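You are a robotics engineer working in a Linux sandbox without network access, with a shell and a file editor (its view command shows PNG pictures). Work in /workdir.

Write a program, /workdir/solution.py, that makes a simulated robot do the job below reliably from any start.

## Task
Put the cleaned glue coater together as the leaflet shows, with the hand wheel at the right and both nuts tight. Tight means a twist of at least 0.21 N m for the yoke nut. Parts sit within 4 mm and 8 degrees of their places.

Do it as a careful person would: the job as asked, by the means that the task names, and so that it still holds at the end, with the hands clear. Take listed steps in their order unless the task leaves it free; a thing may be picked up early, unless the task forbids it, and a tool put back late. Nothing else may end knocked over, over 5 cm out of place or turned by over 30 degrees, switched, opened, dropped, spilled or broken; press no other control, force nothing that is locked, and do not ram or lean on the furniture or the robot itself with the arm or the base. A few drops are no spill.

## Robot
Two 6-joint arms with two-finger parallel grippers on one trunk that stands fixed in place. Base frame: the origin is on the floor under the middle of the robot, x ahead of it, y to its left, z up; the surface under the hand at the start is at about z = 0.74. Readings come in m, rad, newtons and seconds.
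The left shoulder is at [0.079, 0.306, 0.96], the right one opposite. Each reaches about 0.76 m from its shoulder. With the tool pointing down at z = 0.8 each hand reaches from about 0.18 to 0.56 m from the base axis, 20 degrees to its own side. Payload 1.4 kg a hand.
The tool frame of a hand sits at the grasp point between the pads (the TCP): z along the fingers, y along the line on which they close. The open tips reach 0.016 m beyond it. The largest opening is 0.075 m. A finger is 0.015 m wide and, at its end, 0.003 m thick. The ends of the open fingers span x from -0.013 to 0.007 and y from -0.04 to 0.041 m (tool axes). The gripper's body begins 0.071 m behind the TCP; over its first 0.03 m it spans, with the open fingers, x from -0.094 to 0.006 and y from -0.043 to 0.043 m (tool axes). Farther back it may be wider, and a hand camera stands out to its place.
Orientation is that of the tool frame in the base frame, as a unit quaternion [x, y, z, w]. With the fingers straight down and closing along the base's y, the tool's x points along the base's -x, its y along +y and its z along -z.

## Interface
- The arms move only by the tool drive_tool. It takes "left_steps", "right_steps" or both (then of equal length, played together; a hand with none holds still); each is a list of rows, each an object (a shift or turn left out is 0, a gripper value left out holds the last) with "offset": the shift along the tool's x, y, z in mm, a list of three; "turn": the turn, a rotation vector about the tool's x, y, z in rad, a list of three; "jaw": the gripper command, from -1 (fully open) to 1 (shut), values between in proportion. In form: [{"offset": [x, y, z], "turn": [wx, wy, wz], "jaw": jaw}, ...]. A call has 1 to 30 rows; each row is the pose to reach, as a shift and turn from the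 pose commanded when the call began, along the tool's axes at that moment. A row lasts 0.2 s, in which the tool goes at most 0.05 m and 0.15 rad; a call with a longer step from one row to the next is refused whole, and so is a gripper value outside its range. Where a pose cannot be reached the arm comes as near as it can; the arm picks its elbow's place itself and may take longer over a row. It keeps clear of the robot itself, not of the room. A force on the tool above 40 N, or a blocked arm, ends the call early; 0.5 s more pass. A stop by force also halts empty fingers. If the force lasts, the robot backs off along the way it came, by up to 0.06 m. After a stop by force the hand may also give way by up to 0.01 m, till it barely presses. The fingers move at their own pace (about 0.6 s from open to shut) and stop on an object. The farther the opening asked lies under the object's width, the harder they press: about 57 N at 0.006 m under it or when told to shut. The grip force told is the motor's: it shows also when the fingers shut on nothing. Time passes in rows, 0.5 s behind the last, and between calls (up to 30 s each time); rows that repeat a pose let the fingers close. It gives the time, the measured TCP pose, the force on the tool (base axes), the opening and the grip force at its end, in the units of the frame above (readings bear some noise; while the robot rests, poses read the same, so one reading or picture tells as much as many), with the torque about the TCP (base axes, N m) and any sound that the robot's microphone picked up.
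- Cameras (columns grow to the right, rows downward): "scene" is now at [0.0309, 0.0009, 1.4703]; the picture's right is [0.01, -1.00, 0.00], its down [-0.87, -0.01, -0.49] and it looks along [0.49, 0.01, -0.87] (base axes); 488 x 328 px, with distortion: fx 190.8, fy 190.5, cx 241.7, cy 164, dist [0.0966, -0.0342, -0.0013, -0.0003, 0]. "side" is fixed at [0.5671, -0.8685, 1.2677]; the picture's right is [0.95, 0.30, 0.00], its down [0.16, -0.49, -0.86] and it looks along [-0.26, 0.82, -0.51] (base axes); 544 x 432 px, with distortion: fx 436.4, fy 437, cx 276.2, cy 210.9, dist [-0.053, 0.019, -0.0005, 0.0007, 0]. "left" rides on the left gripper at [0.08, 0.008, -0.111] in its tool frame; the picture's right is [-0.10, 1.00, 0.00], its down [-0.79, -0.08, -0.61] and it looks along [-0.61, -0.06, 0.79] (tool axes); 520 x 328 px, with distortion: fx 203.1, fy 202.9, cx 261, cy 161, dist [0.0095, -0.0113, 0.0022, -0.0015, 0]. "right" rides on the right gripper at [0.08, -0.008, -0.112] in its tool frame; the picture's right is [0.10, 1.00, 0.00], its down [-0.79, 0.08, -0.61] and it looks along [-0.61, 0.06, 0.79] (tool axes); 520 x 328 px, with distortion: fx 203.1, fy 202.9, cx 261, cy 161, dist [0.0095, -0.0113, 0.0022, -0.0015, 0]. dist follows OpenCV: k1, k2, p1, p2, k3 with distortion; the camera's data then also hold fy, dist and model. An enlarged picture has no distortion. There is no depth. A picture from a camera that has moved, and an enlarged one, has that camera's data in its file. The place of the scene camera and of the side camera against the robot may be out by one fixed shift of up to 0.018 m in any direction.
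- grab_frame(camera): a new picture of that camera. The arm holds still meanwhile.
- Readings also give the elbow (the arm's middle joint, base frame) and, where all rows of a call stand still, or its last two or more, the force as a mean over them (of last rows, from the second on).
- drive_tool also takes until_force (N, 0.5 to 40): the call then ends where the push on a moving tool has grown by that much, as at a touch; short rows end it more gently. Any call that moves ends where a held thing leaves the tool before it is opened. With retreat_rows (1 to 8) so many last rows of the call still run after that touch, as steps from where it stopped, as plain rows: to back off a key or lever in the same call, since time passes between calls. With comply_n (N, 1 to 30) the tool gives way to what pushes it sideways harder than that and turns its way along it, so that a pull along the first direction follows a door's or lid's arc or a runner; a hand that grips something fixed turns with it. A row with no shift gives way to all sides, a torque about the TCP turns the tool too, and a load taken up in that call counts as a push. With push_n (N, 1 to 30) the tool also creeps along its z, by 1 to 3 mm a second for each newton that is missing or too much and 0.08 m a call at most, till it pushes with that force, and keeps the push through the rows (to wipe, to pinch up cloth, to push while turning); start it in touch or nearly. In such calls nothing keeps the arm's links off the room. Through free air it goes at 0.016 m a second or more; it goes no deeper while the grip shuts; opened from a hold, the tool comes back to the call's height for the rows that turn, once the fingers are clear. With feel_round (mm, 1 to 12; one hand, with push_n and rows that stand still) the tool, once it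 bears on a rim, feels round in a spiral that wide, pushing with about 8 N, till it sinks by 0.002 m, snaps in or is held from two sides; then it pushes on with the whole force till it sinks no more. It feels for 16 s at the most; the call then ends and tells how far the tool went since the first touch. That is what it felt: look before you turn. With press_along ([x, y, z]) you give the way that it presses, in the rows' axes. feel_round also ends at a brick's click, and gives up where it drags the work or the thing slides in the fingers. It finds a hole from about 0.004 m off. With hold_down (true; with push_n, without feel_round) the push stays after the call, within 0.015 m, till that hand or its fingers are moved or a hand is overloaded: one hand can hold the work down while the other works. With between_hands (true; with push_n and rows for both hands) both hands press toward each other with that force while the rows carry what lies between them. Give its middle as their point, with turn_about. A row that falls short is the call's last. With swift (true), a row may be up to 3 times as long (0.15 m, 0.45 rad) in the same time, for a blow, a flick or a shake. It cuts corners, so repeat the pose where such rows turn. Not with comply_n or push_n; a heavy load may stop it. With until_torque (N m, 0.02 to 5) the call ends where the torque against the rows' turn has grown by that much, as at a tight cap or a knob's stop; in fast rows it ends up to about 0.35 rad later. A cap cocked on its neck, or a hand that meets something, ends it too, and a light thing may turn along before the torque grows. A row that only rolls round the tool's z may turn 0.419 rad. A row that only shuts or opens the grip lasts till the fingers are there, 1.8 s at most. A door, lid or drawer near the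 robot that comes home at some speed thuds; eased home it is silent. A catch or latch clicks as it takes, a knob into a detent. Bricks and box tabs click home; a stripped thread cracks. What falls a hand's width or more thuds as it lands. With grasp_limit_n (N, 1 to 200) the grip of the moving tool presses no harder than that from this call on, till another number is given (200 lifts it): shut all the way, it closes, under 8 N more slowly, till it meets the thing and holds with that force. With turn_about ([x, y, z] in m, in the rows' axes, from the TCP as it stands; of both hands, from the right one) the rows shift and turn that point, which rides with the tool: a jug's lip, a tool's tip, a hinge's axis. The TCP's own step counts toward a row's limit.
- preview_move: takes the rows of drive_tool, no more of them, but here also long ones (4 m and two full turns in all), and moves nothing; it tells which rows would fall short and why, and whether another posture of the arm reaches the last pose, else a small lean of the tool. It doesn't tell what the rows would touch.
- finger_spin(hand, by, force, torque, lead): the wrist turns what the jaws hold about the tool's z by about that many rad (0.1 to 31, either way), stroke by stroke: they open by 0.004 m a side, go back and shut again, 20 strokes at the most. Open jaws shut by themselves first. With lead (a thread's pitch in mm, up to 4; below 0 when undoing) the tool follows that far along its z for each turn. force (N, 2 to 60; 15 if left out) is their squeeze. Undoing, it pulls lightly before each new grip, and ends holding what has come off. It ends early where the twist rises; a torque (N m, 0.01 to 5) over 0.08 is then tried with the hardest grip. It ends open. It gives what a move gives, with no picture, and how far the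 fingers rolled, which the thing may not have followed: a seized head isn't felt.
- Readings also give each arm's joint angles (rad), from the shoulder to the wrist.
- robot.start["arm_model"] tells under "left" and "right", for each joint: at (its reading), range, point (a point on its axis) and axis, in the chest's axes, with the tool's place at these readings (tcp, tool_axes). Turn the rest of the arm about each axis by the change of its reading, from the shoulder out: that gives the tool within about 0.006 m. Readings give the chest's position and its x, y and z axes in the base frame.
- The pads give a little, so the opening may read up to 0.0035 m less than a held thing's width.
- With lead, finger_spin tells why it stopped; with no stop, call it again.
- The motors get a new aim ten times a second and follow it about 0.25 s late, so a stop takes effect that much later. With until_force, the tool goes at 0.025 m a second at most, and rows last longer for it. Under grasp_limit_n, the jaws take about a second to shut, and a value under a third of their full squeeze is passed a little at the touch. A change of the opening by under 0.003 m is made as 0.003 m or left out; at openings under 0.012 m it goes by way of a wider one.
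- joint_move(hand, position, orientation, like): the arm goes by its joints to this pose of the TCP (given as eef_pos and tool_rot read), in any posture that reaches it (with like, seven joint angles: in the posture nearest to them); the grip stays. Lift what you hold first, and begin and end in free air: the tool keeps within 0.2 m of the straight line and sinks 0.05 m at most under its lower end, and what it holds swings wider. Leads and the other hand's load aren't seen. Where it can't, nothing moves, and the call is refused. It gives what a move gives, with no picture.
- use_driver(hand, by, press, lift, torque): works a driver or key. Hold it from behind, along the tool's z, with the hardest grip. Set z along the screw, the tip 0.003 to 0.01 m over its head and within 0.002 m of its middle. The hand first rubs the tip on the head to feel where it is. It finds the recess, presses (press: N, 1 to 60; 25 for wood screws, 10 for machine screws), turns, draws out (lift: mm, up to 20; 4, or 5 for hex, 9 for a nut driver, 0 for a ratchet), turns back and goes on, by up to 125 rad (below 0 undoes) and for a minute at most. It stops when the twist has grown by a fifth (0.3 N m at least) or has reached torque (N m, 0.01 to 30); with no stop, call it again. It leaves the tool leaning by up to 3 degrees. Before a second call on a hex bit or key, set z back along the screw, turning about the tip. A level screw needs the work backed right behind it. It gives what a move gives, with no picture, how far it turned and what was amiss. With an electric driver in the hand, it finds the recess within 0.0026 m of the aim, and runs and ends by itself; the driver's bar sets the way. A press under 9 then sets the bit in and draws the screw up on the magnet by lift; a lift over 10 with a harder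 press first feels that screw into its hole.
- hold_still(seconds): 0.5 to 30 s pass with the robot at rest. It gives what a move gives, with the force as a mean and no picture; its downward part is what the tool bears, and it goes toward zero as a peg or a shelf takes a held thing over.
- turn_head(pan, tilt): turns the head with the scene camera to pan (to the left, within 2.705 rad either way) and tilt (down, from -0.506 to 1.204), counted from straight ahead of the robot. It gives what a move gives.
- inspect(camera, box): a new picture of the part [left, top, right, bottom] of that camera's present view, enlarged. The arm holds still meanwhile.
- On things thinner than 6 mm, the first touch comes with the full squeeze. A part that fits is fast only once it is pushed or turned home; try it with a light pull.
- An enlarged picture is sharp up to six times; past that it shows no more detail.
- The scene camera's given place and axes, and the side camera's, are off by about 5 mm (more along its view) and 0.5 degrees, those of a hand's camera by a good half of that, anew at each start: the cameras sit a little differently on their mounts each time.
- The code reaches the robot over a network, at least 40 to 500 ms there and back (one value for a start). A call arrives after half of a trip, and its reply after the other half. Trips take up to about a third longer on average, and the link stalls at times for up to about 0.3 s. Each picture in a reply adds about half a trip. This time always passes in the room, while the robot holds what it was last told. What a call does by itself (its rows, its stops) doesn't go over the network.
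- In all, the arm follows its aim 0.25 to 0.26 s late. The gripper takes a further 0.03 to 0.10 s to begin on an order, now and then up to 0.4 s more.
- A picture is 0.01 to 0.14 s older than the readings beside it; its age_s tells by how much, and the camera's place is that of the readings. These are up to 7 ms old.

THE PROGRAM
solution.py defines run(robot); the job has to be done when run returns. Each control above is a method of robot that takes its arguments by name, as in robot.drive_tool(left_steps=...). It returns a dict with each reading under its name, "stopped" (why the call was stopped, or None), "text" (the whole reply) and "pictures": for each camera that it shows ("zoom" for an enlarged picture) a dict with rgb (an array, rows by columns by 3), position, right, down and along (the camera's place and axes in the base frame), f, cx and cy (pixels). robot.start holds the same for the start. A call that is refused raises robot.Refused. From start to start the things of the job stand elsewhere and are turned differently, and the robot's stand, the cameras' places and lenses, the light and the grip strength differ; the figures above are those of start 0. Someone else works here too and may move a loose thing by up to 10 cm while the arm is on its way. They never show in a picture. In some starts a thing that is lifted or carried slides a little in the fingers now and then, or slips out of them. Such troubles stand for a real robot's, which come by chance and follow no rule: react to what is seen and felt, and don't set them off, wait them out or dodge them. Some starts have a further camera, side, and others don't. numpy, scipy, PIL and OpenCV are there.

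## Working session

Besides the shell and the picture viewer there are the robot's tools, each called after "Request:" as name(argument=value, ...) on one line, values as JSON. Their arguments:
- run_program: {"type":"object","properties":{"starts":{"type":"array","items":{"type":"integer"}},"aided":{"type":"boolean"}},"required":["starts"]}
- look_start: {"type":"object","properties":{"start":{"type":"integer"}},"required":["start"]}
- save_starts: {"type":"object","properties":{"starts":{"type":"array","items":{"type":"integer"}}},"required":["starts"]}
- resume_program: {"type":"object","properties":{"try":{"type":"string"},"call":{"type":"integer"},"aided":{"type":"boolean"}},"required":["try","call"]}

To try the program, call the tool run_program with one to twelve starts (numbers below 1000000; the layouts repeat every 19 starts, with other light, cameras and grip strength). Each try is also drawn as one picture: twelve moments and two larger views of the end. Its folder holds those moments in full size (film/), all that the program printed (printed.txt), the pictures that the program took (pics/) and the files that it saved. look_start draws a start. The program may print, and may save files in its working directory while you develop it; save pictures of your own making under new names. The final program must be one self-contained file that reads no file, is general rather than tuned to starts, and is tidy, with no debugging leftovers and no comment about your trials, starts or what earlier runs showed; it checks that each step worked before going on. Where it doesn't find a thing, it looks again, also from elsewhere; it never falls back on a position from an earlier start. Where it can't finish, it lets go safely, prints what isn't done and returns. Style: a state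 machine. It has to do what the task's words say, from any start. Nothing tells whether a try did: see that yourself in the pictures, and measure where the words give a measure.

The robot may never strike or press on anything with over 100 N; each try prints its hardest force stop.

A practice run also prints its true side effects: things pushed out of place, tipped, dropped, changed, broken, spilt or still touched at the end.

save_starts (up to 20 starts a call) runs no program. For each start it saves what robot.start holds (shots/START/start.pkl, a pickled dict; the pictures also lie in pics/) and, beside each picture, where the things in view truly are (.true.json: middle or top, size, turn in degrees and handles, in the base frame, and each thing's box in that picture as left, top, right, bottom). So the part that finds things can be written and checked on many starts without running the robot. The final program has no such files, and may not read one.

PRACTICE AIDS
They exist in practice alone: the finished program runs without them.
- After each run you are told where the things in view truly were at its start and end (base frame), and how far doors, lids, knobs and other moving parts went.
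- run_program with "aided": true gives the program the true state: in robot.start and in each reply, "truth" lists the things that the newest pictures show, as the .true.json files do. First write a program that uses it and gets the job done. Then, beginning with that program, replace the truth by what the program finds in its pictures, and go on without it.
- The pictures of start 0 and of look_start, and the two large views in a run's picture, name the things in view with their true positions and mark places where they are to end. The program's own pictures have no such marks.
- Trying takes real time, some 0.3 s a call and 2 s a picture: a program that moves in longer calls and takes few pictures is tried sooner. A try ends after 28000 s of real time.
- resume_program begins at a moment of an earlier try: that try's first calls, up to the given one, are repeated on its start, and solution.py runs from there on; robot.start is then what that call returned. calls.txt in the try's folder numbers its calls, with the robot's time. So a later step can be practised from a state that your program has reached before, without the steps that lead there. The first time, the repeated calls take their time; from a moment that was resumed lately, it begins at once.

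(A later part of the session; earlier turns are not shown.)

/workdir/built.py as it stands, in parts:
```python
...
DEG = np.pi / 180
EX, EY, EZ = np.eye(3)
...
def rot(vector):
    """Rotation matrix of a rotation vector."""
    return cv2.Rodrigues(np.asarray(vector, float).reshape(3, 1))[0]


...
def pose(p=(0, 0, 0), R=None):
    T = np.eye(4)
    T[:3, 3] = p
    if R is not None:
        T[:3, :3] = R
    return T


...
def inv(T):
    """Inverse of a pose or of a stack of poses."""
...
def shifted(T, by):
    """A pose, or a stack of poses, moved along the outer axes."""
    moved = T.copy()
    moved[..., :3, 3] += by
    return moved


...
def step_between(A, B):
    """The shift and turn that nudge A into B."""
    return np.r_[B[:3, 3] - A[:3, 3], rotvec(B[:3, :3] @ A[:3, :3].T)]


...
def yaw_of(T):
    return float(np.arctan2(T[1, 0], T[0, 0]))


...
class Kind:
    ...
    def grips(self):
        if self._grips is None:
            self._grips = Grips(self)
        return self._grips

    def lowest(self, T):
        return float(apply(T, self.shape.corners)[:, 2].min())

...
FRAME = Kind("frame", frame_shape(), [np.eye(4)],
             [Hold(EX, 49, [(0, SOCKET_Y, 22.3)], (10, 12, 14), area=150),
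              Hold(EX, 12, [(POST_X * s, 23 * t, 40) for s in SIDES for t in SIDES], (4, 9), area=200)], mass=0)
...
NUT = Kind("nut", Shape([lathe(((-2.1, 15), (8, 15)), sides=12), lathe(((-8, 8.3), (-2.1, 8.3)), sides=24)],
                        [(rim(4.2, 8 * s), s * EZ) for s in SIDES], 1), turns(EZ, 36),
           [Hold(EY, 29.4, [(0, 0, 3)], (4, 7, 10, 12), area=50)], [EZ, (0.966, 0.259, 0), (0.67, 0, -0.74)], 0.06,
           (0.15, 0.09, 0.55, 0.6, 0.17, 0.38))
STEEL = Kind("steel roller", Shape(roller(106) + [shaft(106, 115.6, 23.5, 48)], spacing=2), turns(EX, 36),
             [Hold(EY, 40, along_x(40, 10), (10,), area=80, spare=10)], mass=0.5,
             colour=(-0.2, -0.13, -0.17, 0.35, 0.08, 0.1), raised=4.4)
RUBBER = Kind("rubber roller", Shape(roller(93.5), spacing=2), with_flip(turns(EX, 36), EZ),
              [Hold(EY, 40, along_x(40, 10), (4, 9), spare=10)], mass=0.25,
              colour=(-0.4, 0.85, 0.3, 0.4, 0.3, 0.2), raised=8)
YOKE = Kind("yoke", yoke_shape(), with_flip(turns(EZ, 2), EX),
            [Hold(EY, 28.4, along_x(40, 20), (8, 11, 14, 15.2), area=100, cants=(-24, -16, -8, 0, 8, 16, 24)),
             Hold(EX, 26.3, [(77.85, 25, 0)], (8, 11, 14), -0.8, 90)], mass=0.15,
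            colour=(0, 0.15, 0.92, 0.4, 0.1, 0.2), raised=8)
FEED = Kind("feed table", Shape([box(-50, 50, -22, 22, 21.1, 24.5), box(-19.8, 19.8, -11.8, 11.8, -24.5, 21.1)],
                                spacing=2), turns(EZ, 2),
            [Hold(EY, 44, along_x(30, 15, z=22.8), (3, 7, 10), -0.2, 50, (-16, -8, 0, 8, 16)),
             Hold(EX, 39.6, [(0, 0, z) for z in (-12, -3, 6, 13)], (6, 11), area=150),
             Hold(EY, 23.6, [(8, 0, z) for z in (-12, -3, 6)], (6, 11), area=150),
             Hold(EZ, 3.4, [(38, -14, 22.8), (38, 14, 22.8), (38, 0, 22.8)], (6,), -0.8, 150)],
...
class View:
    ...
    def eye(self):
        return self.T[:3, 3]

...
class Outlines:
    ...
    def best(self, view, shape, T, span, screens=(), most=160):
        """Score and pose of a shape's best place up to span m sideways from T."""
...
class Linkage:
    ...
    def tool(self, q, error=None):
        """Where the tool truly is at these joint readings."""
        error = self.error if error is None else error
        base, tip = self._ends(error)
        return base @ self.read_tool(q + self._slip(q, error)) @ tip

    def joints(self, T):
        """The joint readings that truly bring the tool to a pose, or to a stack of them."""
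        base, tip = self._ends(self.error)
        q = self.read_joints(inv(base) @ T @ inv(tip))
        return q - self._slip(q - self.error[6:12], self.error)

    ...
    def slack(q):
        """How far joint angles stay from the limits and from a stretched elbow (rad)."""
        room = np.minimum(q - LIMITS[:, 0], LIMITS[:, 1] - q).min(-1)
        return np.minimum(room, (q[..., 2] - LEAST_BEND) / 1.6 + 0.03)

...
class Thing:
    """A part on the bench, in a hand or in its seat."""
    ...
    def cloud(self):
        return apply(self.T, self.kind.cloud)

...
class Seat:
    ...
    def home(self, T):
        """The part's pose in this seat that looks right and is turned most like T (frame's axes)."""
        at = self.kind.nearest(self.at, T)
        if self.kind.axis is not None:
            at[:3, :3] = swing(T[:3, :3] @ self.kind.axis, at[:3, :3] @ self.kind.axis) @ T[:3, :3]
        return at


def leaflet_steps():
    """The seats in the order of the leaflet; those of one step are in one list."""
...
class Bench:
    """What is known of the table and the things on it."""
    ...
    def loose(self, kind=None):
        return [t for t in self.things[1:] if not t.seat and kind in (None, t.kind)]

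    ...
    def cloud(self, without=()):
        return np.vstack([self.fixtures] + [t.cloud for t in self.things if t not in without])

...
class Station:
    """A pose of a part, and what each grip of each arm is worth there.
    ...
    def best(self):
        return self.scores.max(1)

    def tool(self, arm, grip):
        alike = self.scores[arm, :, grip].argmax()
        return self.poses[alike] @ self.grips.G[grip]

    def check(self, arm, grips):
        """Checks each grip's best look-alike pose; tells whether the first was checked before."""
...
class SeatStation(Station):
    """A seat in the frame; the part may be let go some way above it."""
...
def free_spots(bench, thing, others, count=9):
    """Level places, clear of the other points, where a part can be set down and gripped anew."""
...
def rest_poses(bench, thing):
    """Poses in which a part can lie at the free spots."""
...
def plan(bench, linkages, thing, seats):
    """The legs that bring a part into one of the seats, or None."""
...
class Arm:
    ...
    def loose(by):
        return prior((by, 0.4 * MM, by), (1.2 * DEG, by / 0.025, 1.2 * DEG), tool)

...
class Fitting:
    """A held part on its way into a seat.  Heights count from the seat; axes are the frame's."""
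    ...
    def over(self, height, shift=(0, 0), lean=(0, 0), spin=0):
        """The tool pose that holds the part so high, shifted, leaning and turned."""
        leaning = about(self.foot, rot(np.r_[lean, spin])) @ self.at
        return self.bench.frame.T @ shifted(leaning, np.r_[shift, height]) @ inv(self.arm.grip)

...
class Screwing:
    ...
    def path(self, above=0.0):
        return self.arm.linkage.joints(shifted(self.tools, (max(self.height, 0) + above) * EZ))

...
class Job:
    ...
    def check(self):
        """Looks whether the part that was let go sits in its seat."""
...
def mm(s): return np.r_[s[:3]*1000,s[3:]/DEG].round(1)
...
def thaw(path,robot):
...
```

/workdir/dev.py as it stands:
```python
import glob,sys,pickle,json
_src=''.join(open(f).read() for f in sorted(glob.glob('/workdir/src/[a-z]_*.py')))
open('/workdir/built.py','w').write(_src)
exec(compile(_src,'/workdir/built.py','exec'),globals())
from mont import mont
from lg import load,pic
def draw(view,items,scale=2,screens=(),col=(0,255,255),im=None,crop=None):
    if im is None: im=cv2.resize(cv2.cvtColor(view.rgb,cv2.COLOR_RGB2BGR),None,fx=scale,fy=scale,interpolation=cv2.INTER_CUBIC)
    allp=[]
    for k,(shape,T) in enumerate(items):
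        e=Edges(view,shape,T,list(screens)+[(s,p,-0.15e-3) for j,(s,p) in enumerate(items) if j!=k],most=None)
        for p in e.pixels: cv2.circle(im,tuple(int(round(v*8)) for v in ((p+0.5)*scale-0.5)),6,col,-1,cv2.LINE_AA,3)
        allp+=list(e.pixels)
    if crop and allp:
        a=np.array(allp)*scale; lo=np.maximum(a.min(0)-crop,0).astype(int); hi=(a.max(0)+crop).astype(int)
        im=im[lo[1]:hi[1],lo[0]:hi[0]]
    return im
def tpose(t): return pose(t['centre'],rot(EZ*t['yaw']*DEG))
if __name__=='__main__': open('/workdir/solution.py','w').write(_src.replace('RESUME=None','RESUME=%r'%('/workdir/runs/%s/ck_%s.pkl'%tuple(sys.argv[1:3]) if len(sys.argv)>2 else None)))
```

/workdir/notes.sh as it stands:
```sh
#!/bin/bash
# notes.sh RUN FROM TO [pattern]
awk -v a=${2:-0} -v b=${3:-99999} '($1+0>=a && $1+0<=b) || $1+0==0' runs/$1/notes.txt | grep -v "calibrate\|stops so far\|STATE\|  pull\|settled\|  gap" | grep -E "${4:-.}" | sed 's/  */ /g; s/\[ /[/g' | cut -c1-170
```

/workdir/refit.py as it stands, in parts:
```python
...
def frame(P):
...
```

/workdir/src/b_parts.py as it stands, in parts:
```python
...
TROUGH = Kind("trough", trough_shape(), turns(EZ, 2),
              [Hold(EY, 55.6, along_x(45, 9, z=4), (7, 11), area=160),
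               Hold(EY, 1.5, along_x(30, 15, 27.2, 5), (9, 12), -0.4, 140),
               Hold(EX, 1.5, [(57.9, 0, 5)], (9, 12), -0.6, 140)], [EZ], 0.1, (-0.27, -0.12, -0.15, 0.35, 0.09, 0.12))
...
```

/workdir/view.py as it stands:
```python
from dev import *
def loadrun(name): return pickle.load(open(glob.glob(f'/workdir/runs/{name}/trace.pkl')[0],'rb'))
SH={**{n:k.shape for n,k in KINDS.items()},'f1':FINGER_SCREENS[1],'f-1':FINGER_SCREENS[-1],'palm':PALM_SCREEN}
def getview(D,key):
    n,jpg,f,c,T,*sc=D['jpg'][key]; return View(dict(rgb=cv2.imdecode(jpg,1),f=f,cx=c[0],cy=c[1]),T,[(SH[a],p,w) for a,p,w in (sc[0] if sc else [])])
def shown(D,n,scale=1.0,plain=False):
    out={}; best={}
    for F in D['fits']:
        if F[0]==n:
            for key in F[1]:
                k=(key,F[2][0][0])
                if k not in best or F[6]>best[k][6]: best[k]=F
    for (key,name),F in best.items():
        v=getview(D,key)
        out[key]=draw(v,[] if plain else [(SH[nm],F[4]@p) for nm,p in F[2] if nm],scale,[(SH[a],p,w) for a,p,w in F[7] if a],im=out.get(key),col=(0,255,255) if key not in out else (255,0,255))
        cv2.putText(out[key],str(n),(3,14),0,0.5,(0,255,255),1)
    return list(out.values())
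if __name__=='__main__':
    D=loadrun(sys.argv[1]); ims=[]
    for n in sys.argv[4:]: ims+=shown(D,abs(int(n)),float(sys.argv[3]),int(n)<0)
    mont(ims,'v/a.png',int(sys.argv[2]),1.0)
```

View /workdir/runs/032_start54/film.png

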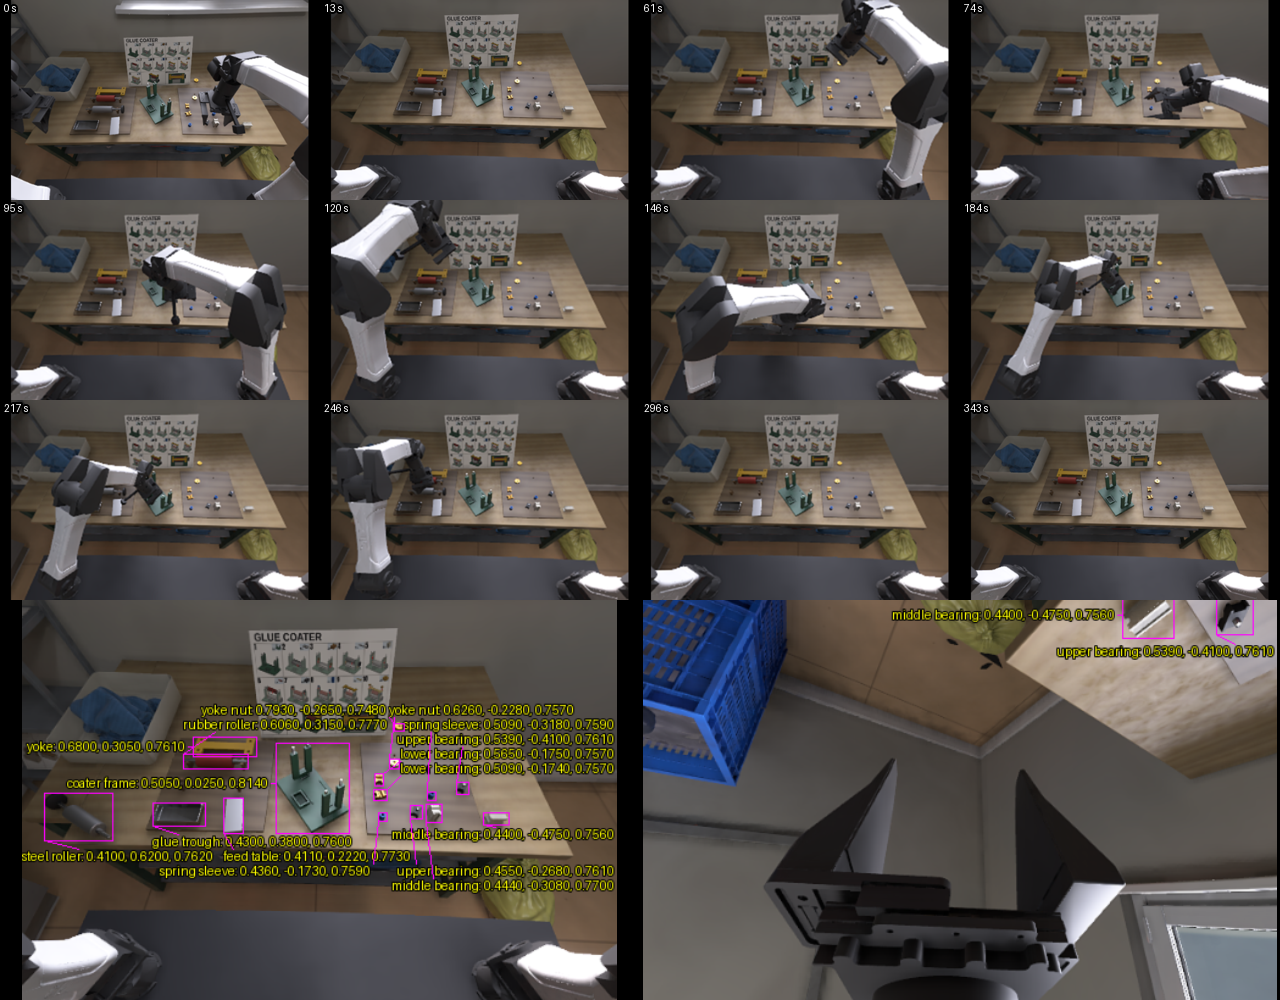

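```bash
cd /workdir; ls runs/032_start54/ runs/032_start51 | grep ck_ | tr '\n' ' '; grep -n "TROUGH = " -A14 src/b_parts.py; grep -n "^class Hold" -A62 src/b_parts.py;  cat > /tmp/t8.py <<'EOF'
import sys; sys.path.insert(0,'/workdir')
from view import *
for run,ck in (('032_start54',91),('031_start35',None)):
    if ck is None:
        ck=[int(l.split()[0]) for l in open(f'runs/{run}/notes.txt') if 'PLAN trough' in l][0]
    job,st,_=thaw(f'runs/{run}/ck_{ck}.pkl',None)
    b=job.bench; th=b.loose(TROUGH)[0]; cloud=b.cloud([th])
    print(run,b.frame.place,yaw_of(b.frame.T)/DEG,[l.error[:6] for l in job.linkages])
    s=SeatStation(b,job.linkages,job.steps[0][0],cloud)
    for arm in (0,1):
        print(arm,np.isfinite(s.scores[arm]).sum())
        for _ in range(3):
            g=np.flatnonzero(np.isfinite(s.best()[arm]))
            if len(g): s.check(arm,g)
        print('  checked',np.isfinite(s.scores[arm]).sum(),np.sort(s.best()[arm])[-5:])
    print(plan(b,job.linkages,th,job.steps[0]))
EOF
OMP_NUM_THREADS=1 python3 /tmp/t8.py
```

```text
ck_0.pkl ck_110.pkl ck_120.pkl ck_141.pkl ck_148.pkl ck_158.pkl ck_18.pkl ck_182.pkl ck_189.pkl ck_196.pkl ck_202.pkl ck_210.pkl ck_214.pkl ck_225.pkl ck_239.pkl ck_248.pkl ck_253.pkl ck_263.pkl ck_277.pkl ck_285.pkl ck_289.pkl ck_299.pkl ck_313.pkl ck_320.pkl ck_324.pkl ck_335.pkl ck_349.pkl ck_358.pkl ck_365.pkl ck_370.pkl ck_379.pkl ck_402.pkl ck_410.pkl ck_420.pkl ck_439.pkl ck_447.pkl ck_455.pkl ck_491.pkl ck_499.pkl ck_501.pkl ck_534.pkl ck_536.pkl ck_568.pkl ck_570.pkl ck_602.pkl ck_604.pkl ck_63.pkl ck_636.pkl ck_638.pkl ck_88.pkl ck_0.pkl ck_105.pkl ck_112.pkl ck_114.pkl ck_130.pkl ck_145.pkl ck_160.pkl ck_175.pkl ck_190.pkl ck_205.pkl ck_21.pkl ck_68.pkl ck_91.pkl ck_96.pkl 218:TROUGH = Kind("trough", trough_shape(),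 turns(EZ, 2),
219-              [Hold(EY, 55.6, along_x(45, 9, z=4), (7, 11), area=160),
220-               Hold(EY, 1.5, along_x(30, 15, 27.2, 5), (9, 12), -0.4, 140),
221-               Hold(EX, 1.5, [(57.9, 0, 5)], (9, 12), -0.6, 140)], [EZ], 0.1, (-0.27, -0.12, -0.15, 0.35, 0.09, 0.12))
222-LOWER = Kind("lower bearing", Shape(grooved(-8, 8) + flanges(-8, 8), spacing=1), turns(EZ, 2),
223-             bearing_holds([0], 16), [EZ, EX, EY], 0.06, (-0.2, 0.26, 0.52, 0.55, 0.17, 0.26))
224-MIDDLE = Kind("middle bearing", Shape(grooved(0, 21) + grooved(0, -21) + flanges(-21, 21), spacing=1),
225-              with_flip(turns(EZ, 2), EX), bearing_holds([0, 12], 42), [EX, EY],
226-              colour=(0.3, -0.1, -0.09, 0.4, 0.07, 0.09))
227-UPPER = Kind("upper bearing", Shape(grooved(3.4, -12.5) + flanges(-12.5, 3.4)
228-                                    + [lathe(((3.4, 3.5), (10.4, 3.5), (12.5, 2.55)), sides=20)], spacing=1),
229-             turns(EZ, 2), bearing_holds([-4.5], 16, -4.5), [EX, EY, (0, 0.58, 0.81), (0.81, 0, 0.58)],
230-             colour=(-0.6, -0.15, -0.2, 0.42, 0.08, 0.1))
231-SLEEVE = Kind("sleeve", Shape([lathe(((-10, 8), (10, 8)))], [(rim(3.9, 10 * s), s * EZ) for s in SIDES], 1),
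232-              with_flip(turns(EZ, 36), EX),
148:class Hold:
149-    """Two opposite faces that the fingers can close on (mm).
150-
151-    anchors lie midway between the faces; depths say how far along the fingers
152-    an anchor may lie; cants are the angles by which the fingers may be askew
153-    about the part's x.
154-    """
155-
156-    def __init__(self, axis, width, anchors, depths, worth=0.0, area=110, cants=(0,), spare=9):
157-        self.axis, self.width, self.anchors = axis, width * MM, np.array(anchors, float) * MM
158-        self.depths, self.worth, self.area = np.array(depths) * MM, worth, area * MM ** 2
159-        self.cants, self.spare = np.array(cants) * DEG, spare * MM
160-
161-
162-class Kind:
163-    """A sort of part: its shape, its symmetry, how it may be held and how it may lie.
164-
165-    colour gives its tones against those of a mat, and how far they may differ; raised
166-    is how high its stands hold it (mm).
167-    """
168-
169-    def __init__(self, name, shape, alike, holds, downs=(), mass=0.03, colour=None, raised=0):
170-        self.name, self.shape, self.alike, self.holds = name, shape, np.array(alike), holds
171-        self.mass, self.colour, self.raised = mass, colour, raised * MM
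172-        self.axis = unit(rotvec(self.alike[1])).round() if len(alike) > 30 else None
173-        self.rests = [pose(R=swing(down, -EZ)) for down in [-EZ, *downs]]
174-        self.stances = []
175-        for T in (spin @ rest for rest in self.rests for spin in turns(EZ, 36)):
176-            if all(angle_between(self.nearest(T, other), other) > 6 * DEG for other in self.stances):
177-                self.stances.append(T)
178-        self.cloud = shape.skin(4 * MM)
179-        self._grips = None
180-
181-    @property
182-    def grips(self):
183-        if self._grips is None:
184-            self._grips = Grips(self)
185-        return self._grips
186-
187-    def lowest(self, T):
188-        return float(apply(T, self.shape.corners)[:, 2].min())
189-
190-    def nearest(self, T, other):
191-        """Of the poses that look like T, the one turned most like the other."""
192-        return max(T @ self.alike, key=lambda A: np.sum(A[:3, :3] * other[:3, :3]))
193-
194-    def twins(self, T):
195-        """The poses, turned over from T, that fill about the same room and yet differ."""
196-        poses = [T]
197-        for axis in np.eye(3):
198-            flipped = T @ about(self.cloud.mean(0), rot(np.pi * axis))
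199-            if all(angle_between(self.nearest(flipped, other), other) > 1 for other in poses):
200-                poses.append(flipped)
201-        return poses[1:]
202-
203-
204-def along_x(reach, step, y=0, z=0):
205-    return [(x, y, z) for x in range(-reach, reach + 1, step)]
206-
207-
208-def bearing_holds(levels, height, middle=0):
209-    depths = (4, 9, 12, 15, 18)
210-    return [Hold(EX, 20, [(0, y, z) for z in levels for y in (-6, 0, 6)], depths, area=150),
032_start54 [0.514 0.019 0.741] -145.03185762019896 [array([-0.002,  0.004,  0.   ,  0.003, -0.025,  0.004]), array([-0.003,  0.005, -0.002,  0.   , -0.015,  0.002])]
0 432
  checked 5 [-3.77  -3.681 -2.97  -2.646 -2.499]
1 580
  checked 0 [-inf -inf -inf -inf -inf]
(None, -inf)
031_start35 [0.519 0.013 0.741] -146.3572429743601 [array([ 0.006,  0.002, -0.   , -0.   , -0.025,  0.001]), array([ 0.011,  0.005, -0.002,  0.   , -0.016, -0.004])]
0 440
  checked 6 [-3.474 -3.014 -2.808 -2.466 -2.362]
1 631
  checked 4 [  -inf -3.775 -3.57  -3.152 -2.607]
([<dev.Leg object at 0x7f390594ed00>], -5.303404054045677)
```

```bash
cd /workdir; sed -n 209,305p src/b_parts.py | cut -c1-150 | sed -n '1,9p;24,100p'
```

```text
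    depths = (4, 9, 12, 15, 18)
    return [Hold(EX, 20, [(0, y, z) for z in levels for y in (-6, 0, 6)], depths, area=150),
            Hold(EY, 32, [(8.3 * s, 0, z) for z in levels for s in SIDES], (6, 9, 12, 14), -0.8, 80),
            Hold(EZ, height, [(0, 11 * s, middle) for s in SIDES], (4, 9, 13), -0.4, 100)]


FRAME = Kind("frame", frame_shape(), [np.eye(4)],
             [Hold(EX, 49, [(0, SOCKET_Y, 22.3)], (10, 12, 14), area=150),
              Hold(EX, 12, [(POST_X * s, 23 * t, 40) for s in SIDES for t in SIDES], (4, 9), area=200)], mass=0)
              with_flip(turns(EZ, 36), EX),
              [Hold(EY, 16, [(0, 0, z) for z in (-4, 0, 4)], (2, 6, 9, 12), area=90, spare=7),
               Hold(EZ, 20, [(0, 0, 0)], (6, 10), -0.6, 80)], [EX], 0.01, (-0.35, -0.72, -0.88, 0.5, 0.22, 0.24))
NUT = Kind("nut", Shape([lathe(((-2.1, 15), (8, 15)), sides=12), lathe(((-8, 8.3), (-2.1, 8.3)), sides=24)],
                        [(rim(4.2, 8 * s), s * EZ) for s in SIDES], 1), turns(EZ, 36),
           [Hold(EY, 29.4, [(0, 0, 3)], (4, 7, 10, 12), area=50)], [EZ, (0.966, 0.259, 0), (0.67, 0, -0.74)], 0.06,
           (0.15, 0.09, 0.55, 0.6, 0.17, 0.38))
STEEL = Kind("steel roller", Shape(roller(106) + [shaft(106, 115.6, 23.5, 48)], spacing=2), turns(EX, 36),
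             [Hold(EY, 40, along_x(40, 10), (10,), area=80, spare=10)], mass=0.5,
             colour=(-0.2, -0.13, -0.17, 0.35, 0.08, 0.1), raised=4.4)
RUBBER = Kind("rubber roller", Shape(roller(93.5), spacing=2), with_flip(turns(EX, 36), EZ),
              [Hold(EY, 40, along_x(40, 10), (4, 9), spare=10)], mass=0.25,
              colour=(-0.4, 0.85, 0.3, 0.4, 0.3, 0.2), raised=8)
YOKE = Kind("yoke", yoke_shape(), with_flip(turns(EZ, 2), EX),
            [Hold(EY, 28.4, along_x(40, 20), (8, 11, 14, 15.2), area=100, cants=(-24, -16, -8, 0, 8, 16, 24)),
             Hold(EX, 26.3, [(77.85, 25, 0)], (8, 11, 14), -0.8, 90)], mass=0.15,
            colour=(0, 0.15, 0.92, 0.4, 0.1, 0.2), raised=8)
FEED = Kind("feed table", Shape([box(-50, 50, -22, 22, 21.1, 24.5), box(-19.8, 19.8, -11.8, 11.8, -24.5, 21.1)],
                                spacing=2), turns(EZ, 2),
            [Hold(EY, 44, along_x(30, 15, z=22.8), (3, 7, 10), -0.2, 50, (-16, -8, 0, 8, 16)),
             Hold(EX, 39.6, [(0, 0, z) for z in (-12, -3, 6, 13)], (6, 11), area=150),
             Hold(EY, 23.6, [(8, 0, z) for z in (-12, -3, 6)], (6, 11), area=150),
             Hold(EZ, 3.4, [(38, -14, 22.8), (38, 14, 22.8), (38, 0, 22.8)], (6,), -0.8, 150)],
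            [EZ, (0.835, 0, -0.55), (0, 0.976, -0.218)], 0.1, (0.15, -0.14, -0.17, 0.35, 0.08, 0.11))
LARGE_PARTS, SMALL_PARTS = (RUBBER, YOKE, STEEL, TROUGH, FEED), (SLEEVE, MIDDLE, UPPER, NUT, LOWER)
FORKS = Shape([box(73 * s, 83 * s, -14, 14, -28, 6) for s in SIDES], spacing=4)
STANDS = {STEEL: FORKS, RUBBER: FORKS, YOKE: Shape([box(-60, 60, -8, 8, -12, -4)], spacing=4)}


class Grips:
    """All ways to hold a kind of part: tool poses in the part's axes, and their worth."""

    def __init__(self, kind):
        found = [self._on(kind, hold) for hold in kind.holds]
        G, width, spare, worth = (np.concatenate(column) for column in zip(*found))
        probe = np.sin(np.arange(16.0)).reshape(4, 4) * (1, 1, 1, 30)
        marks = np.einsum("sij,njk,ik->sn", kind.alike, G, probe).min(0)
        keep = np.unique(marks.round(6), return_index=True)[1]
        keep = keep[gripper_clearance(G[keep], width[keep] + 8 * MM, kind.cloud) > 2.4 * MM]
        self.G, self.width, self.worth = G[keep], width[keep], worth[keep]
        self.opening = np.minimum(self.width + 2 * spare[keep], WIDEST)

    @staticmethod
    def _on(kind, hold):
        u, v = np.roll(hold.axis, 1), np.roll(hold.axis, 2)
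        steps = np.arange(-26, 26.1, 1.3) * MM
        a = np.arange(72)[:, None] * 5 * DEG
        rows = []
        for anchor, sign, cant in itertools.product(hold.anchors, SIDES, hold.cants):
            face = anchor + (steps[:, None, None] * u + steps[:, None] * v).reshape(-1, 3)
            for side in SIDES:
                face = face[kind.shape.clearance(face + side * (hold.width / 2 - 0.6 * MM) * hold.axis) <= 0]
            z = np.cos(a) * u + np.sin(a) * v
            y = np.tile(sign * hold.axis, (len(z), 1))
            axes = np.stack([np.cross(y, z), y, z], 2)
            sunk = hold.width / 2 * abs(np.tan(cant))
            for depth in hold.depths:
                local = (face - anchor) @ axes + (-1.5 * MM, 0, depth)
                behind = TIP - local[..., 2]
                pad = ((behind > 0.5 * MM) & (behind < 28 * MM) & (local[..., 0] < 5.5 * MM)
                       & (local[..., 0] > -6 * MM - 0.73 * behind))
                count = pad.sum(1)
                middle = (pad @ face) / np.maximum(count, 1)[:, None]
                lever = np.linalg.norm(np.cross(middle, hold.axis), axis=1)
                cover = np.minimum(count * (1.3 * MM) ** 2 / hold.area, 1)
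                worth = (hold.worth - 2 * (1 - cover) - lever * (10 + 60 * kind.mass)
                         - (0.3 + 1.5 * abs(cant)) * (cant != 0))
                G = np.tile(np.eye(4), (len(z), 1, 1))
                G[:, :3, :3] = rot(cant * EX) @ axes
                G[:, :3, 3] = anchor - G[:, :3, :3] @ (-1.5 * MM, 0, depth - sunk)
                good = (cover > 0.45) & ((cant == 0) | (np.abs(z[:, 0]) < 0.8))
                rows.append((G[good], worth[good]))
        G, worth = (np.concatenate(column) for column in zip(*rows))
        return G, np.full(len(G), hold.width), np.full(len(G), hold.spare), worth
```

```bash
cd /workdir; cat > /tmp/t9.py <<'EOF'
import sys; sys.path.insert(0,'/workdir')
from view import *
job,st,_=thaw('runs/032_start54/ck_91.pkl',None)
def ease_of(x,y,yaw):
    b=Bench(Thing(FRAME,pose((x,y,0.74),rot(EZ*yaw*DEG)))); out=[]
    for step in leaflet_steps():
        for seat in step:
            s=SeatStation(b,job.linkages,seat,b.cloud()); G=s.grips
            up=G.G[:,2,2]<-0.2 if seat.kind in (TROUGH,STEEL,RUBBER,YOKE,FEED,NUT) else np.ones(len(G.G),bool)
            s.scores[:,:,~up]=-np.inf
            res=[]
            for arm in (0,1):
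                for _ in range(200):
                    w=s.best()[arm]+G.worth; order=np.argsort(-w)[:60]; order=order[np.isfinite(w[order])]
                    if not len(order) or s.check(arm,order): break
                res.append((s.best()[arm]+G.worth).max())
            out.append(max(res))
        for seat in step:
            t=Thing(seat.kind,b.frame.T@seat.at); t.seat=seat; seat.thing=t; b.things.append(t)
    return out
print('                  tro   lo-  lo+  ste   mi-  mi+  rub  up-  up+  sl-  sl+  yok  nu-  nu+  feed')
x=float(sys.argv[1])
for yaw in range(-180,0,15):
    o=ease_of(x,0.02,yaw); print('%.2f %4d  %6.1f '%(x,yaw,sum(o)),' '.join('%4.1f'%v for v in o),flush=True)
EOF
export OMP_NUM_THREADS=1; (timeout 560 python3 /tmp/t9.py 0.47 > /tmp/o1 2>&1 &); time timeout 560 python3 /tmp/t9.py 0.51 > /tmp/o2 2>&1; sleep 5; cat /tmp/o1 /tmp/o2
```

```text
                  tro   lo-  lo+  ste   mi-  mi+  rub  up-  up+  sl-  sl+  yok  nu-  nu+  feed
0.47 -180   -19.0  -1.7 -1.6 -1.0 -1.1 -1.1 -0.4 -0.5 -2.3 -1.9 -2.1 -1.5 -0.9 -0.5 -0.0 -2.3
0.47 -165   -19.8  -1.9 -1.9 -0.9 -1.1 -1.6 -0.4 -0.3 -2.7 -1.7 -2.3 -1.5 -0.9 -0.3 -0.0 -2.3
0.47 -150   -18.2  -1.5 -1.6 -1.0 -1.1 -1.5 -0.5 -0.3 -2.4 -2.0 -2.0 -1.5 -0.2 -0.1 -0.0 -2.3
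0.47 -135   -17.6  -1.9 -1.2 -0.9 -1.1 -1.5 -0.5 -0.2 -2.3 -2.0 -1.5 -1.5 -0.5 -0.0 -0.0 -2.2
0.47 -120   -17.0  -2.0 -1.2 -0.9 -1.2 -1.5 -0.4 -0.2 -2.1 -1.7 -1.6 -1.2 -0.7 -0.0 -0.0 -2.2
0.47 -105   -17.2  -2.2 -1.1 -1.0 -1.1 -1.5 -0.5 -0.2 -2.0 -2.0 -1.4 -1.3 -0.5 -0.0 -0.0 -2.2
0.47  -90   -17.2  -1.9 -1.1 -1.1 -1.1 -1.2 -0.5 -0.2 -2.0 -2.0 -1.5 -1.6 -0.7 -0.0 -0.0 -2.2
0.47  -75   -15.7  -1.7 -0.9 -1.0 -1.2 -0.8 -0.6 -0.3 -1.9 -2.0 -1.2 -1.4 -0.6 -0.0 -0.0 -2.2
0.47  -60   -16.3  -1.5 -0.8 -1.3 -1.2 -0.5 -0.7 -0.2 -1.7 -2.3 -1.1 -1.7 -0.7 -0.0 -0.3 -2.2
0.47  -45   -17.4  -1.5 -0.9 -1.5 -1.3 -0.5 -0.8 -0.2 -1.7 -2.4 -1.2 -1.9 -0.7 -0.0 -0.6 -2.2
0.47  -30   -20.1  -1.4 -0.9 -1.6 -2.8 -0.6 -1.1 -0.2 -2.0 -2.5 -1.5 -2.2 -0.6 -0.0 -0.5 -2.2
                  tro   lo-  lo+  ste   mi-  mi+  rub  up-  up+  sl-  sl+  yok  nu-  nu+  feed
0.51 -180   -21.8  -2.6 -1.6 -1.1 -1.3 -1.5 -0.5 -0.6 -2.6 -2.1 -1.9 -1.6 -1.1 -1.0 -0.0 -2.3
0.51 -165   -23.3  -2.8 -2.2 -0.9 -1.2 -1.9 -0.5 -0.6 -3.1 -1.7 -2.8 -1.5 -1.1 -0.7 -0.0 -2.3
0.51 -150   -21.7  -2.6 -1.9 -1.3 -1.2 -1.6 -0.6 -0.5 -2.6 -2.1 -2.3 -1.6 -0.6 -0.5 -0.0 -2.3
0.51 -135   -21.2  -2.7 -1.6 -1.1 -1.2 -1.5 -0.8 -0.2 -2.5 -2.3 -2.2 -1.7 -0.7 -0.5 -0.0 -2.3
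0.51 -120   -20.0  -2.9 -1.5 -1.3 -1.2 -1.5 -0.7 -0.2 -2.4 -1.9 -1.9 -1.4 -0.9 -0.0 -0.0 -2.2
0.51 -105   -20.5  -3.3 -1.3 -1.3 -1.3 -1.5 -0.7 -0.2 -2.3 -2.2 -1.6 -1.4 -1.1 -0.0 -0.0 -2.2
0.51  -90   -21.5  -4.1 -1.2 -1.3 -1.3 -1.5 -0.7 -0.3 -2.1 -2.3 -1.6 -1.7 -0.9 -0.0 -0.0 -2.2
0.51  -75   -20.6  -2.9 -1.2 -1.4 -1.2 -1.5 -0.8 -0.2 -2.1 -2.3 -1.6 -1.8 -0.8 -0.0 -0.5 -2.2
0.51  -60   -19.5  -2.6 -1.0 -1.5 -1.3 -0.9 -0.9 -0.2 -2.0 -2.4 -1.2 -2.0 -1.0 -0.0 -0.4 -2.2
0.51  -45   -20.1  -2.3 -0.9 -1.7 -1.5 -0.5 -1.1 -0.2 -1.8 -2.5 -1.4 -2.2 -1.1 -0.0 -0.8 -2.2
0.51  -30    -inf  -2.0 -1.4 -1.9 -inf -1.2 -1.3 -0.4 -2.3 -2.8 -1.7 -2.4 -1.1 -0.0 -1.1 -2.2
0.51  -15    -inf  -1.9 -0.9 -2.3 -inf -0.2 -1.7 -0.6 -1.7 -3.1 -1.5 -2.7 -1.1 -0.0 -1.1 -2.2
real	2m26.444s
user	2m18.439s
sys	0m6.974s
```

```bash
cd /workdir; cat > /tmp/t8.py <<'EOF'
import sys; sys.path.insert(0,'/workdir')
from view import *
for run,ck in (('032_start54',91),('032_start54',112)):
    job,st,_=thaw(f'runs/{run}/ck_{ck}.pkl',None)
    b=job.bench; th=b.loose(TROUGH)[0]; cloud=b.cloud([th])
    print(b.front,[ (m[:2,3],yaw_of(m)/DEG) for m in b.mats])
    print(np.array(free_spots(b,th,cloud)))
    R=rest_poses(b,th); print(len(R),set(tuple(T[:3,3].round(3).tolist()) for T in R))
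    s=SeatStation(b,job.linkages,job.steps[0][0],cloud)
    for _ in range(3):
        g=np.flatnonzero(np.isfinite(s.best()[0]))
        if len(g): s.check(0,g)
    g=np.flatnonzero(np.isfinite(s.best()[0])); print(g,s.grips.width[g],np.degrees(np.arccos(-s.grips.G[g,2,2])))
    for T in R:
        r=Station(b,job.linkages,TROUGH,T,cloud)
        a=r.best()[0][g].copy()
        if np.isfinite(a).any():
            for _ in range(2): r.check(0,g)
            print(T[:3,3],yaw_of(T)/DEG,a,r.best()[0][g],np.isfinite(r.best()[1]).sum())
EOF
OMP_NUM_THREADS=1 python3 /tmp/t8.py
```

```text
[ 1.     0.    -0.359] [(array([ 0.557, -0.277]), 0.4553980286331668), (array([0.552, 0.314]), 0.43213091498481526)]
[[ 0.4    0.52   0.74 ]
 [ 0.5    0.54   0.74 ]
 [ 0.4    0.62   0.74 ]
 [ 0.54  -0.24   0.749]
 [ 0.44   0.32   0.749]
 [ 0.5    0.64   0.74 ]
 [ 0.44   0.42   0.749]
 [ 0.44  -0.38   0.749]
 [ 0.54  -0.5    0.74 ]]
83 {(0.44, -0.38, 0.76), (0.44, 0.42, 0.76), (0.5, 0.64, 0.751), (0.4, 0.62, 0.751), (0.54, -0.5, 0.751), (0.5, 0.54, 0.751), (0.44, 0.32, 0.76), (0.4, 0.52, 0.751)}
[1070 1116 1194 1271 1696] [0.056 0.056 0.056 0.056 0.002] [20. 25. 25. 25. 20.]
[ 0.44 -0.38  0.76] 0.0 [-0.284 -0.417 -0.417 -0.417 -0.284] [-0.284 -0.417 -0.417 -0.417 -0.284] 0
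[ 0.54  -0.5    0.751] 0.0 [-0.284 -0.417 -0.417 -0.417 -0.284] [-0.284 -0.417 -0.417 -0.417 -0.284] 0
[ 0.44 -0.38  0.76] 20.0 [-0.284 -0.417 -0.417 -0.417 -0.284] [-0.284 -0.417 -0.417 -0.417 -0.284] 0
[ 0.54  -0.5    0.751] 20.0 [-0.284 -0.417 -0.417 -0.417 -0.284] [-0.284 -0.417 -0.417 -0.417 -0.284] 0
[ 0.54  -0.5    0.751] 40.0 [-0.404 -0.417 -0.471 -0.555 -0.284] [-0.404 -0.417 -0.471 -0.555 -0.284] 0
[ 0.54  -0.5    0.751] 80.0 [-1.002 -1.053 -1.065 -1.083   -inf] [-1.002 -1.053 -1.065 -1.083   -inf] 0
[ 0.54  -0.5    0.751] 100.0 [-0.284 -0.417 -0.417 -0.423 -1.075] [-0.284 -0.417 -0.417 -0.423 -1.075] 0
[ 0.44 -0.38  0.76] 140.0 [-0.284 -0.417 -0.417 -0.417 -0.284] [-0.332 -0.417 -0.417 -0.417 -0.284] 0
[ 0.54  -0.5    0.751] 140.0 [-0.284 -0.417 -0.417 -0.417 -0.284] [-0.284 -0.417 -0.417 -0.417 -0.284] 0
[ 0.44 -0.38  0.76] 160.0 [-0.284 -0.417 -0.417 -0.417 -0.284] [-0.284 -0.417 -0.417 -0.417 -0.284] 0
[ 0.54  -0.5    0.751] 160.0 [-0.284 -0.417 -0.417 -0.417 -0.284] [-0.284 -0.417 -0.417 -0.417 -0.284] 0
[ 1.     0.    -0.359] [(array([ 0.557, -0.277]), 0.4553980286331668), (array([0.552, 0.314]), 0.43213091498481526)]
[[ 0.44   0.34   0.749]
 [ 0.5    0.52   0.74 ]
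 [ 0.54  -0.24   0.749]
 [ 0.44  -0.38   0.749]
 [ 0.54  -0.5    0.74 ]
 [ 0.52   0.62   0.74 ]]
62 {(0.44, -0.38, 0.76), (0.44, 0.34, 0.76), (0.54, -0.5, 0.751), (0.52, 0.62, 0.751), (0.5, 0.52, 0.751)}
[1070 1116 1194 1271 1696] [0.056 0.056 0.056 0.056 0.002] [20. 25. 25. 25. 20.]
[ 0.44 -0.38  0.76] 0.0 [-0.284 -0.417 -0.417 -0.417 -0.284] [-0.284 -0.417 -0.417 -0.417 -0.284] 0
[ 0.54  -0.5    0.751] 0.0 [-0.284 -0.417 -0.417 -0.417 -0.284] [-0.284 -0.417 -0.417 -0.417 -0.284] 0
[ 0.44 -0.38  0.76] 20.0 [-0.284 -0.417 -0.417 -0.417 -0.284] [-0.284 -0.417 -0.417 -0.417 -0.284] 0
[ 0.54  -0.5    0.751] 20.0 [-0.284 -0.417 -0.417 -0.417 -0.284] [-0.284 -0.417 -0.417 -0.417 -0.284] 0
[ 0.54  -0.5    0.751] 40.0 [-0.404 -0.417 -0.471 -0.555 -0.284] [-0.404 -0.417 -0.471 -0.555 -0.284] 0
[ 0.54  -0.5    0.751] 80.0 [-1.002 -1.053 -1.065 -1.083   -inf] [-1.002 -1.053 -1.065 -1.083   -inf] 0
[ 0.54  -0.5    0.751] 100.0 [-0.284 -0.417 -0.417 -0.423 -1.075] [-0.284 -0.417 -0.417 -0.423 -1.075] 0
[ 0.44 -0.38  0.76] 140.0 [-0.284 -0.417 -0.417 -0.417 -0.284] [-0.332 -0.417 -0.417 -0.417 -0.284] 0
[ 0.54  -0.5    0.751] 140.0 [-0.284 -0.417 -0.417 -0.417 -0.284] [-0.284 -0.417 -0.417 -0.417 -0.284] 0
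[ 0.44 -0.38  0.76] 160.0 [-0.284 -0.417 -0.417 -0.417 -0.284] [-0.284 -0.417 -0.417 -0.417 -0.284] 0
[ 0.54  -0.5    0.751] 160.0 [-0.284 -0.417 -0.417 -0.417 -0.284] [-0.284 -0.417 -0.417 -0.417 -0.284] 0
```

```bash
cd /workdir; ./notes.sh 032_start51 170 216;  ./notes.sh 032_start51 349 380 | grep -v "cand\|frame 0\|grip 0" ; ./notes.sh 032_start46 0 9999 "TROUBLE|PLAN"; cat > /tmp/t8.py <<'EOF'
import sys; sys.path.insert(0,'/workdir')
from view import *
for run,ck in (('032_start51',210),('032_start51',214)):
    job,st,_=thaw(f'runs/{run}/ck_{ck}.pkl',None)
    a=job.arm; leg=job.leg; seat=leg.goal.seat
    print(st,a.q,a.linkage.slack(a.q),mm(step_between(np.eye(4),a.linkage.drift)),a.tool[:3,3])
    F=Fitting.__new__(Fitting); F.arm,F.bench,F.seat=a,job.bench,seat
    F.at=seat.home(inv(job.bench.frame.T)@leg.leave@a.grip); F.foot=np.r_[F.at[:2,3],seat.kind.lowest(F.at)]
    for T in (shifted(leg.leave,seat.clear*EZ),F.over(seat.clear),F.over(seat.mouth),F.over(0.05)):
        q=a.linkage.joints(T); print(T[:3,3],q,a.linkage.slack(q))
EOF
OMP_NUM_THREADS=1 python3 /tmp/t8.py
```

```text
172 stir [0. 0.] [1.749 1.685 -0.48 ] [0.039 0.078 -0.261]
173 at [-1.862 0.892] [0.126 -1.397 -3.507] -1.21
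174 at [2.895 0.379] [1.214 -0.721 -5.419] 0.87
176 grip 0.79 661.43 [0. 0.1 -0.1 -0.2 -0. -0.1]
177 frame 0.71 [0.6 -0.7 0.7 0. 0. -0.2]
177 depth [0.693 -1.297 -6.252] [-0. 0.2 -0.1]
178 down 50.0 [0.726 -0.886 51.028]
185 frame 0.72 [0.2 1.1 1. 0.1 0.7 0.1]
188 frame 0.7 [-2.3 0.2 0.4 -0.1 0.3 0.2]
188 CHECK lower bearing 0.72 1444.92 [-0.2 -0.1 -0.5 -0.2 -2.4 -0.1] 0.34
189 TRUE lower bearing [77. 1. 36.] -180.0 0
189 PLAN lower bearing 2 right 20.0 -6.9 10.39 10.0
192 take lower bearing 0.83 [1.8 1.9 -0.3 0.6 -0.3 -0.5]
196 grip 0.77 1337.69 [-0.8 0.1 -0.7 0.4 0.8 -1.1]
198 grip 0.71 1294.61 [0.5 -0.1 -0.8 -0.3 1.9 -0.1]
199 set down [-0.1 0. 0.6 0.2 0.4 0. ]
202 PLAN lower bearing 1 right 20.0 -4.41 40.0 39.98
205 take lower bearing 0.84 [-0.3 1.5 -0.3 0.1 -0.6 0.4]
210 grip 0.84 1219.76 [-1. 0.2 -0.6 -0.8 0.1 1.2]
213 grip 0.86 1040.08 [-0.2 -0. 0.2 -0. -0.3 -0.1]
214 frame 0.79 [2.1 3.2 2.7 0.2 -0.1 0.2]
214 TROUBLE the right arm cannot reach where it should go
349 PLAN lower bearing 2 right 20.0 -6.97 35.0 55.0
352 take lower bearing 0.87 [2.8 -0.3 0.5 0. -0.4 -0.1]
362 set down [0.8 0.6 1.5 -0.7 -0.6 0.1]
370 recognise lower bearing 0.8 956.78 [0.3 0.8 0.7 0.4 -0.4 0.9]
370 PLAN lower bearing 1 left 20.0 -3.74 25.2 65.02
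375 take lower bearing 0.81 [1.8 1.7 -2.4 0.1 0.8 0.4]
90 PLAN trough 1 left 55.6 -3.58 9.73 10.33
131 PLAN lower bearing 1 right 20.0 -3.2 7.62 14.99
134 PLAN lower bearing 1 right 20.0 -3.65 15.97 14.99
147 TROUBLE the right arm cannot reach where it should go
172 PLAN lower bearing 1 right 20.0 -3.89 20.0 19.99
175 PLAN lower bearing 1 right 20.0 -3.96 19.15 19.99
219 PLAN lower bearing 1 right 20.0 -5.59 40.4 39.99
267 PLAN steel roller 1 left 40.0 -3.21 19.6 28.24
305 PLAN middle bearing 1 right 20.0 -3.53 40.36 39.99
344 PLAN middle bearing 2 right 32.0 -6.78 44.8 45.0
346 PLAN middle bearing 2 right 32.0 -6.62 50.43 40.0
361 PLAN middle bearing 1 left 20.0 -2.64 20.0 20.02
398 PLAN rubber roller 1 left 40.0 -2.49 27.83 22.58
433 PLAN upper bearing 1 right 20.0 -3.95 14.84 14.99
493 PLAN upper bearing 1 right 20.0 -4.83 35.46 34.99
533 PLAN sleeve 1 right 16.0 -3.43 18.36 19.99
719 TROUBLE the sleeve does not go in
745 PLAN sleeve 1 right 16.0 -4.13 18.54 19.99
782 PLAN sleeve 1 right 16.0 -5.23 45.39 44.99
819 PLAN yoke 1 left 26.3 -5.28 30.36 30.01
857 PLAN nut 1 right 29.4 -3.37 35.25 34.93
996 PLAN nut 1 right 29.4 -5.01 50.5 50.05
1067 TROUBLE the nut is not between the fingers
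1267 TROUBLE the nut is not between the fingers
1330 PLAN feed table 1 left 44.0 -4.27 19.36 18.99
State.FIT [ 0.953  0.699  1.997  0.361  2.252 -1.74 ] 0.31877468365171713 [0. 0. 0. 0. 0. 0.] [ 0.388 -0.09   0.793]
[ 0.567 -0.002  0.923] [0.319 1.11  0.633 1.115 0.893 1.985] 0.05084364666977721
[ 0.567 -0.001  0.923] [0.318 1.165 0.521 1.191 0.888 1.953] -0.019181387295981137
[ 0.567 -0.001  0.886] [0.318 1.151 0.696 1.03  0.888 1.953] 0.09027705264071488
[ 0.567 -0.001  0.84 ] [0.318 1.191 0.801 0.886 0.888 1.953] 0.10589094826982937
State.RECOVER [0.321 1.146 0.516 1.181 0.909 1.958] -0.022680521319643585 [-3.9 -4.1 -1.5 -0.2  0.1 -0.2] [ 0.568 -0.003  0.931]
[ 0.567 -0.002  0.923] [0.322 1.135 0.574 1.144 0.89  1.986] 0.013889688215536947
[ 0.567 -0.001  0.923] [0.32  1.2   0.446 1.226 0.88  1.955] -0.0662406178846114
[ 0.567 -0.001  0.886] [0.32  1.17  0.652 1.05  0.88  1.955] 0.06275156636184925
[ 0.567 -0.001  0.84 ] [0.32  1.206 0.765 0.901 0.88  1.955] 0.10353077971184499
```

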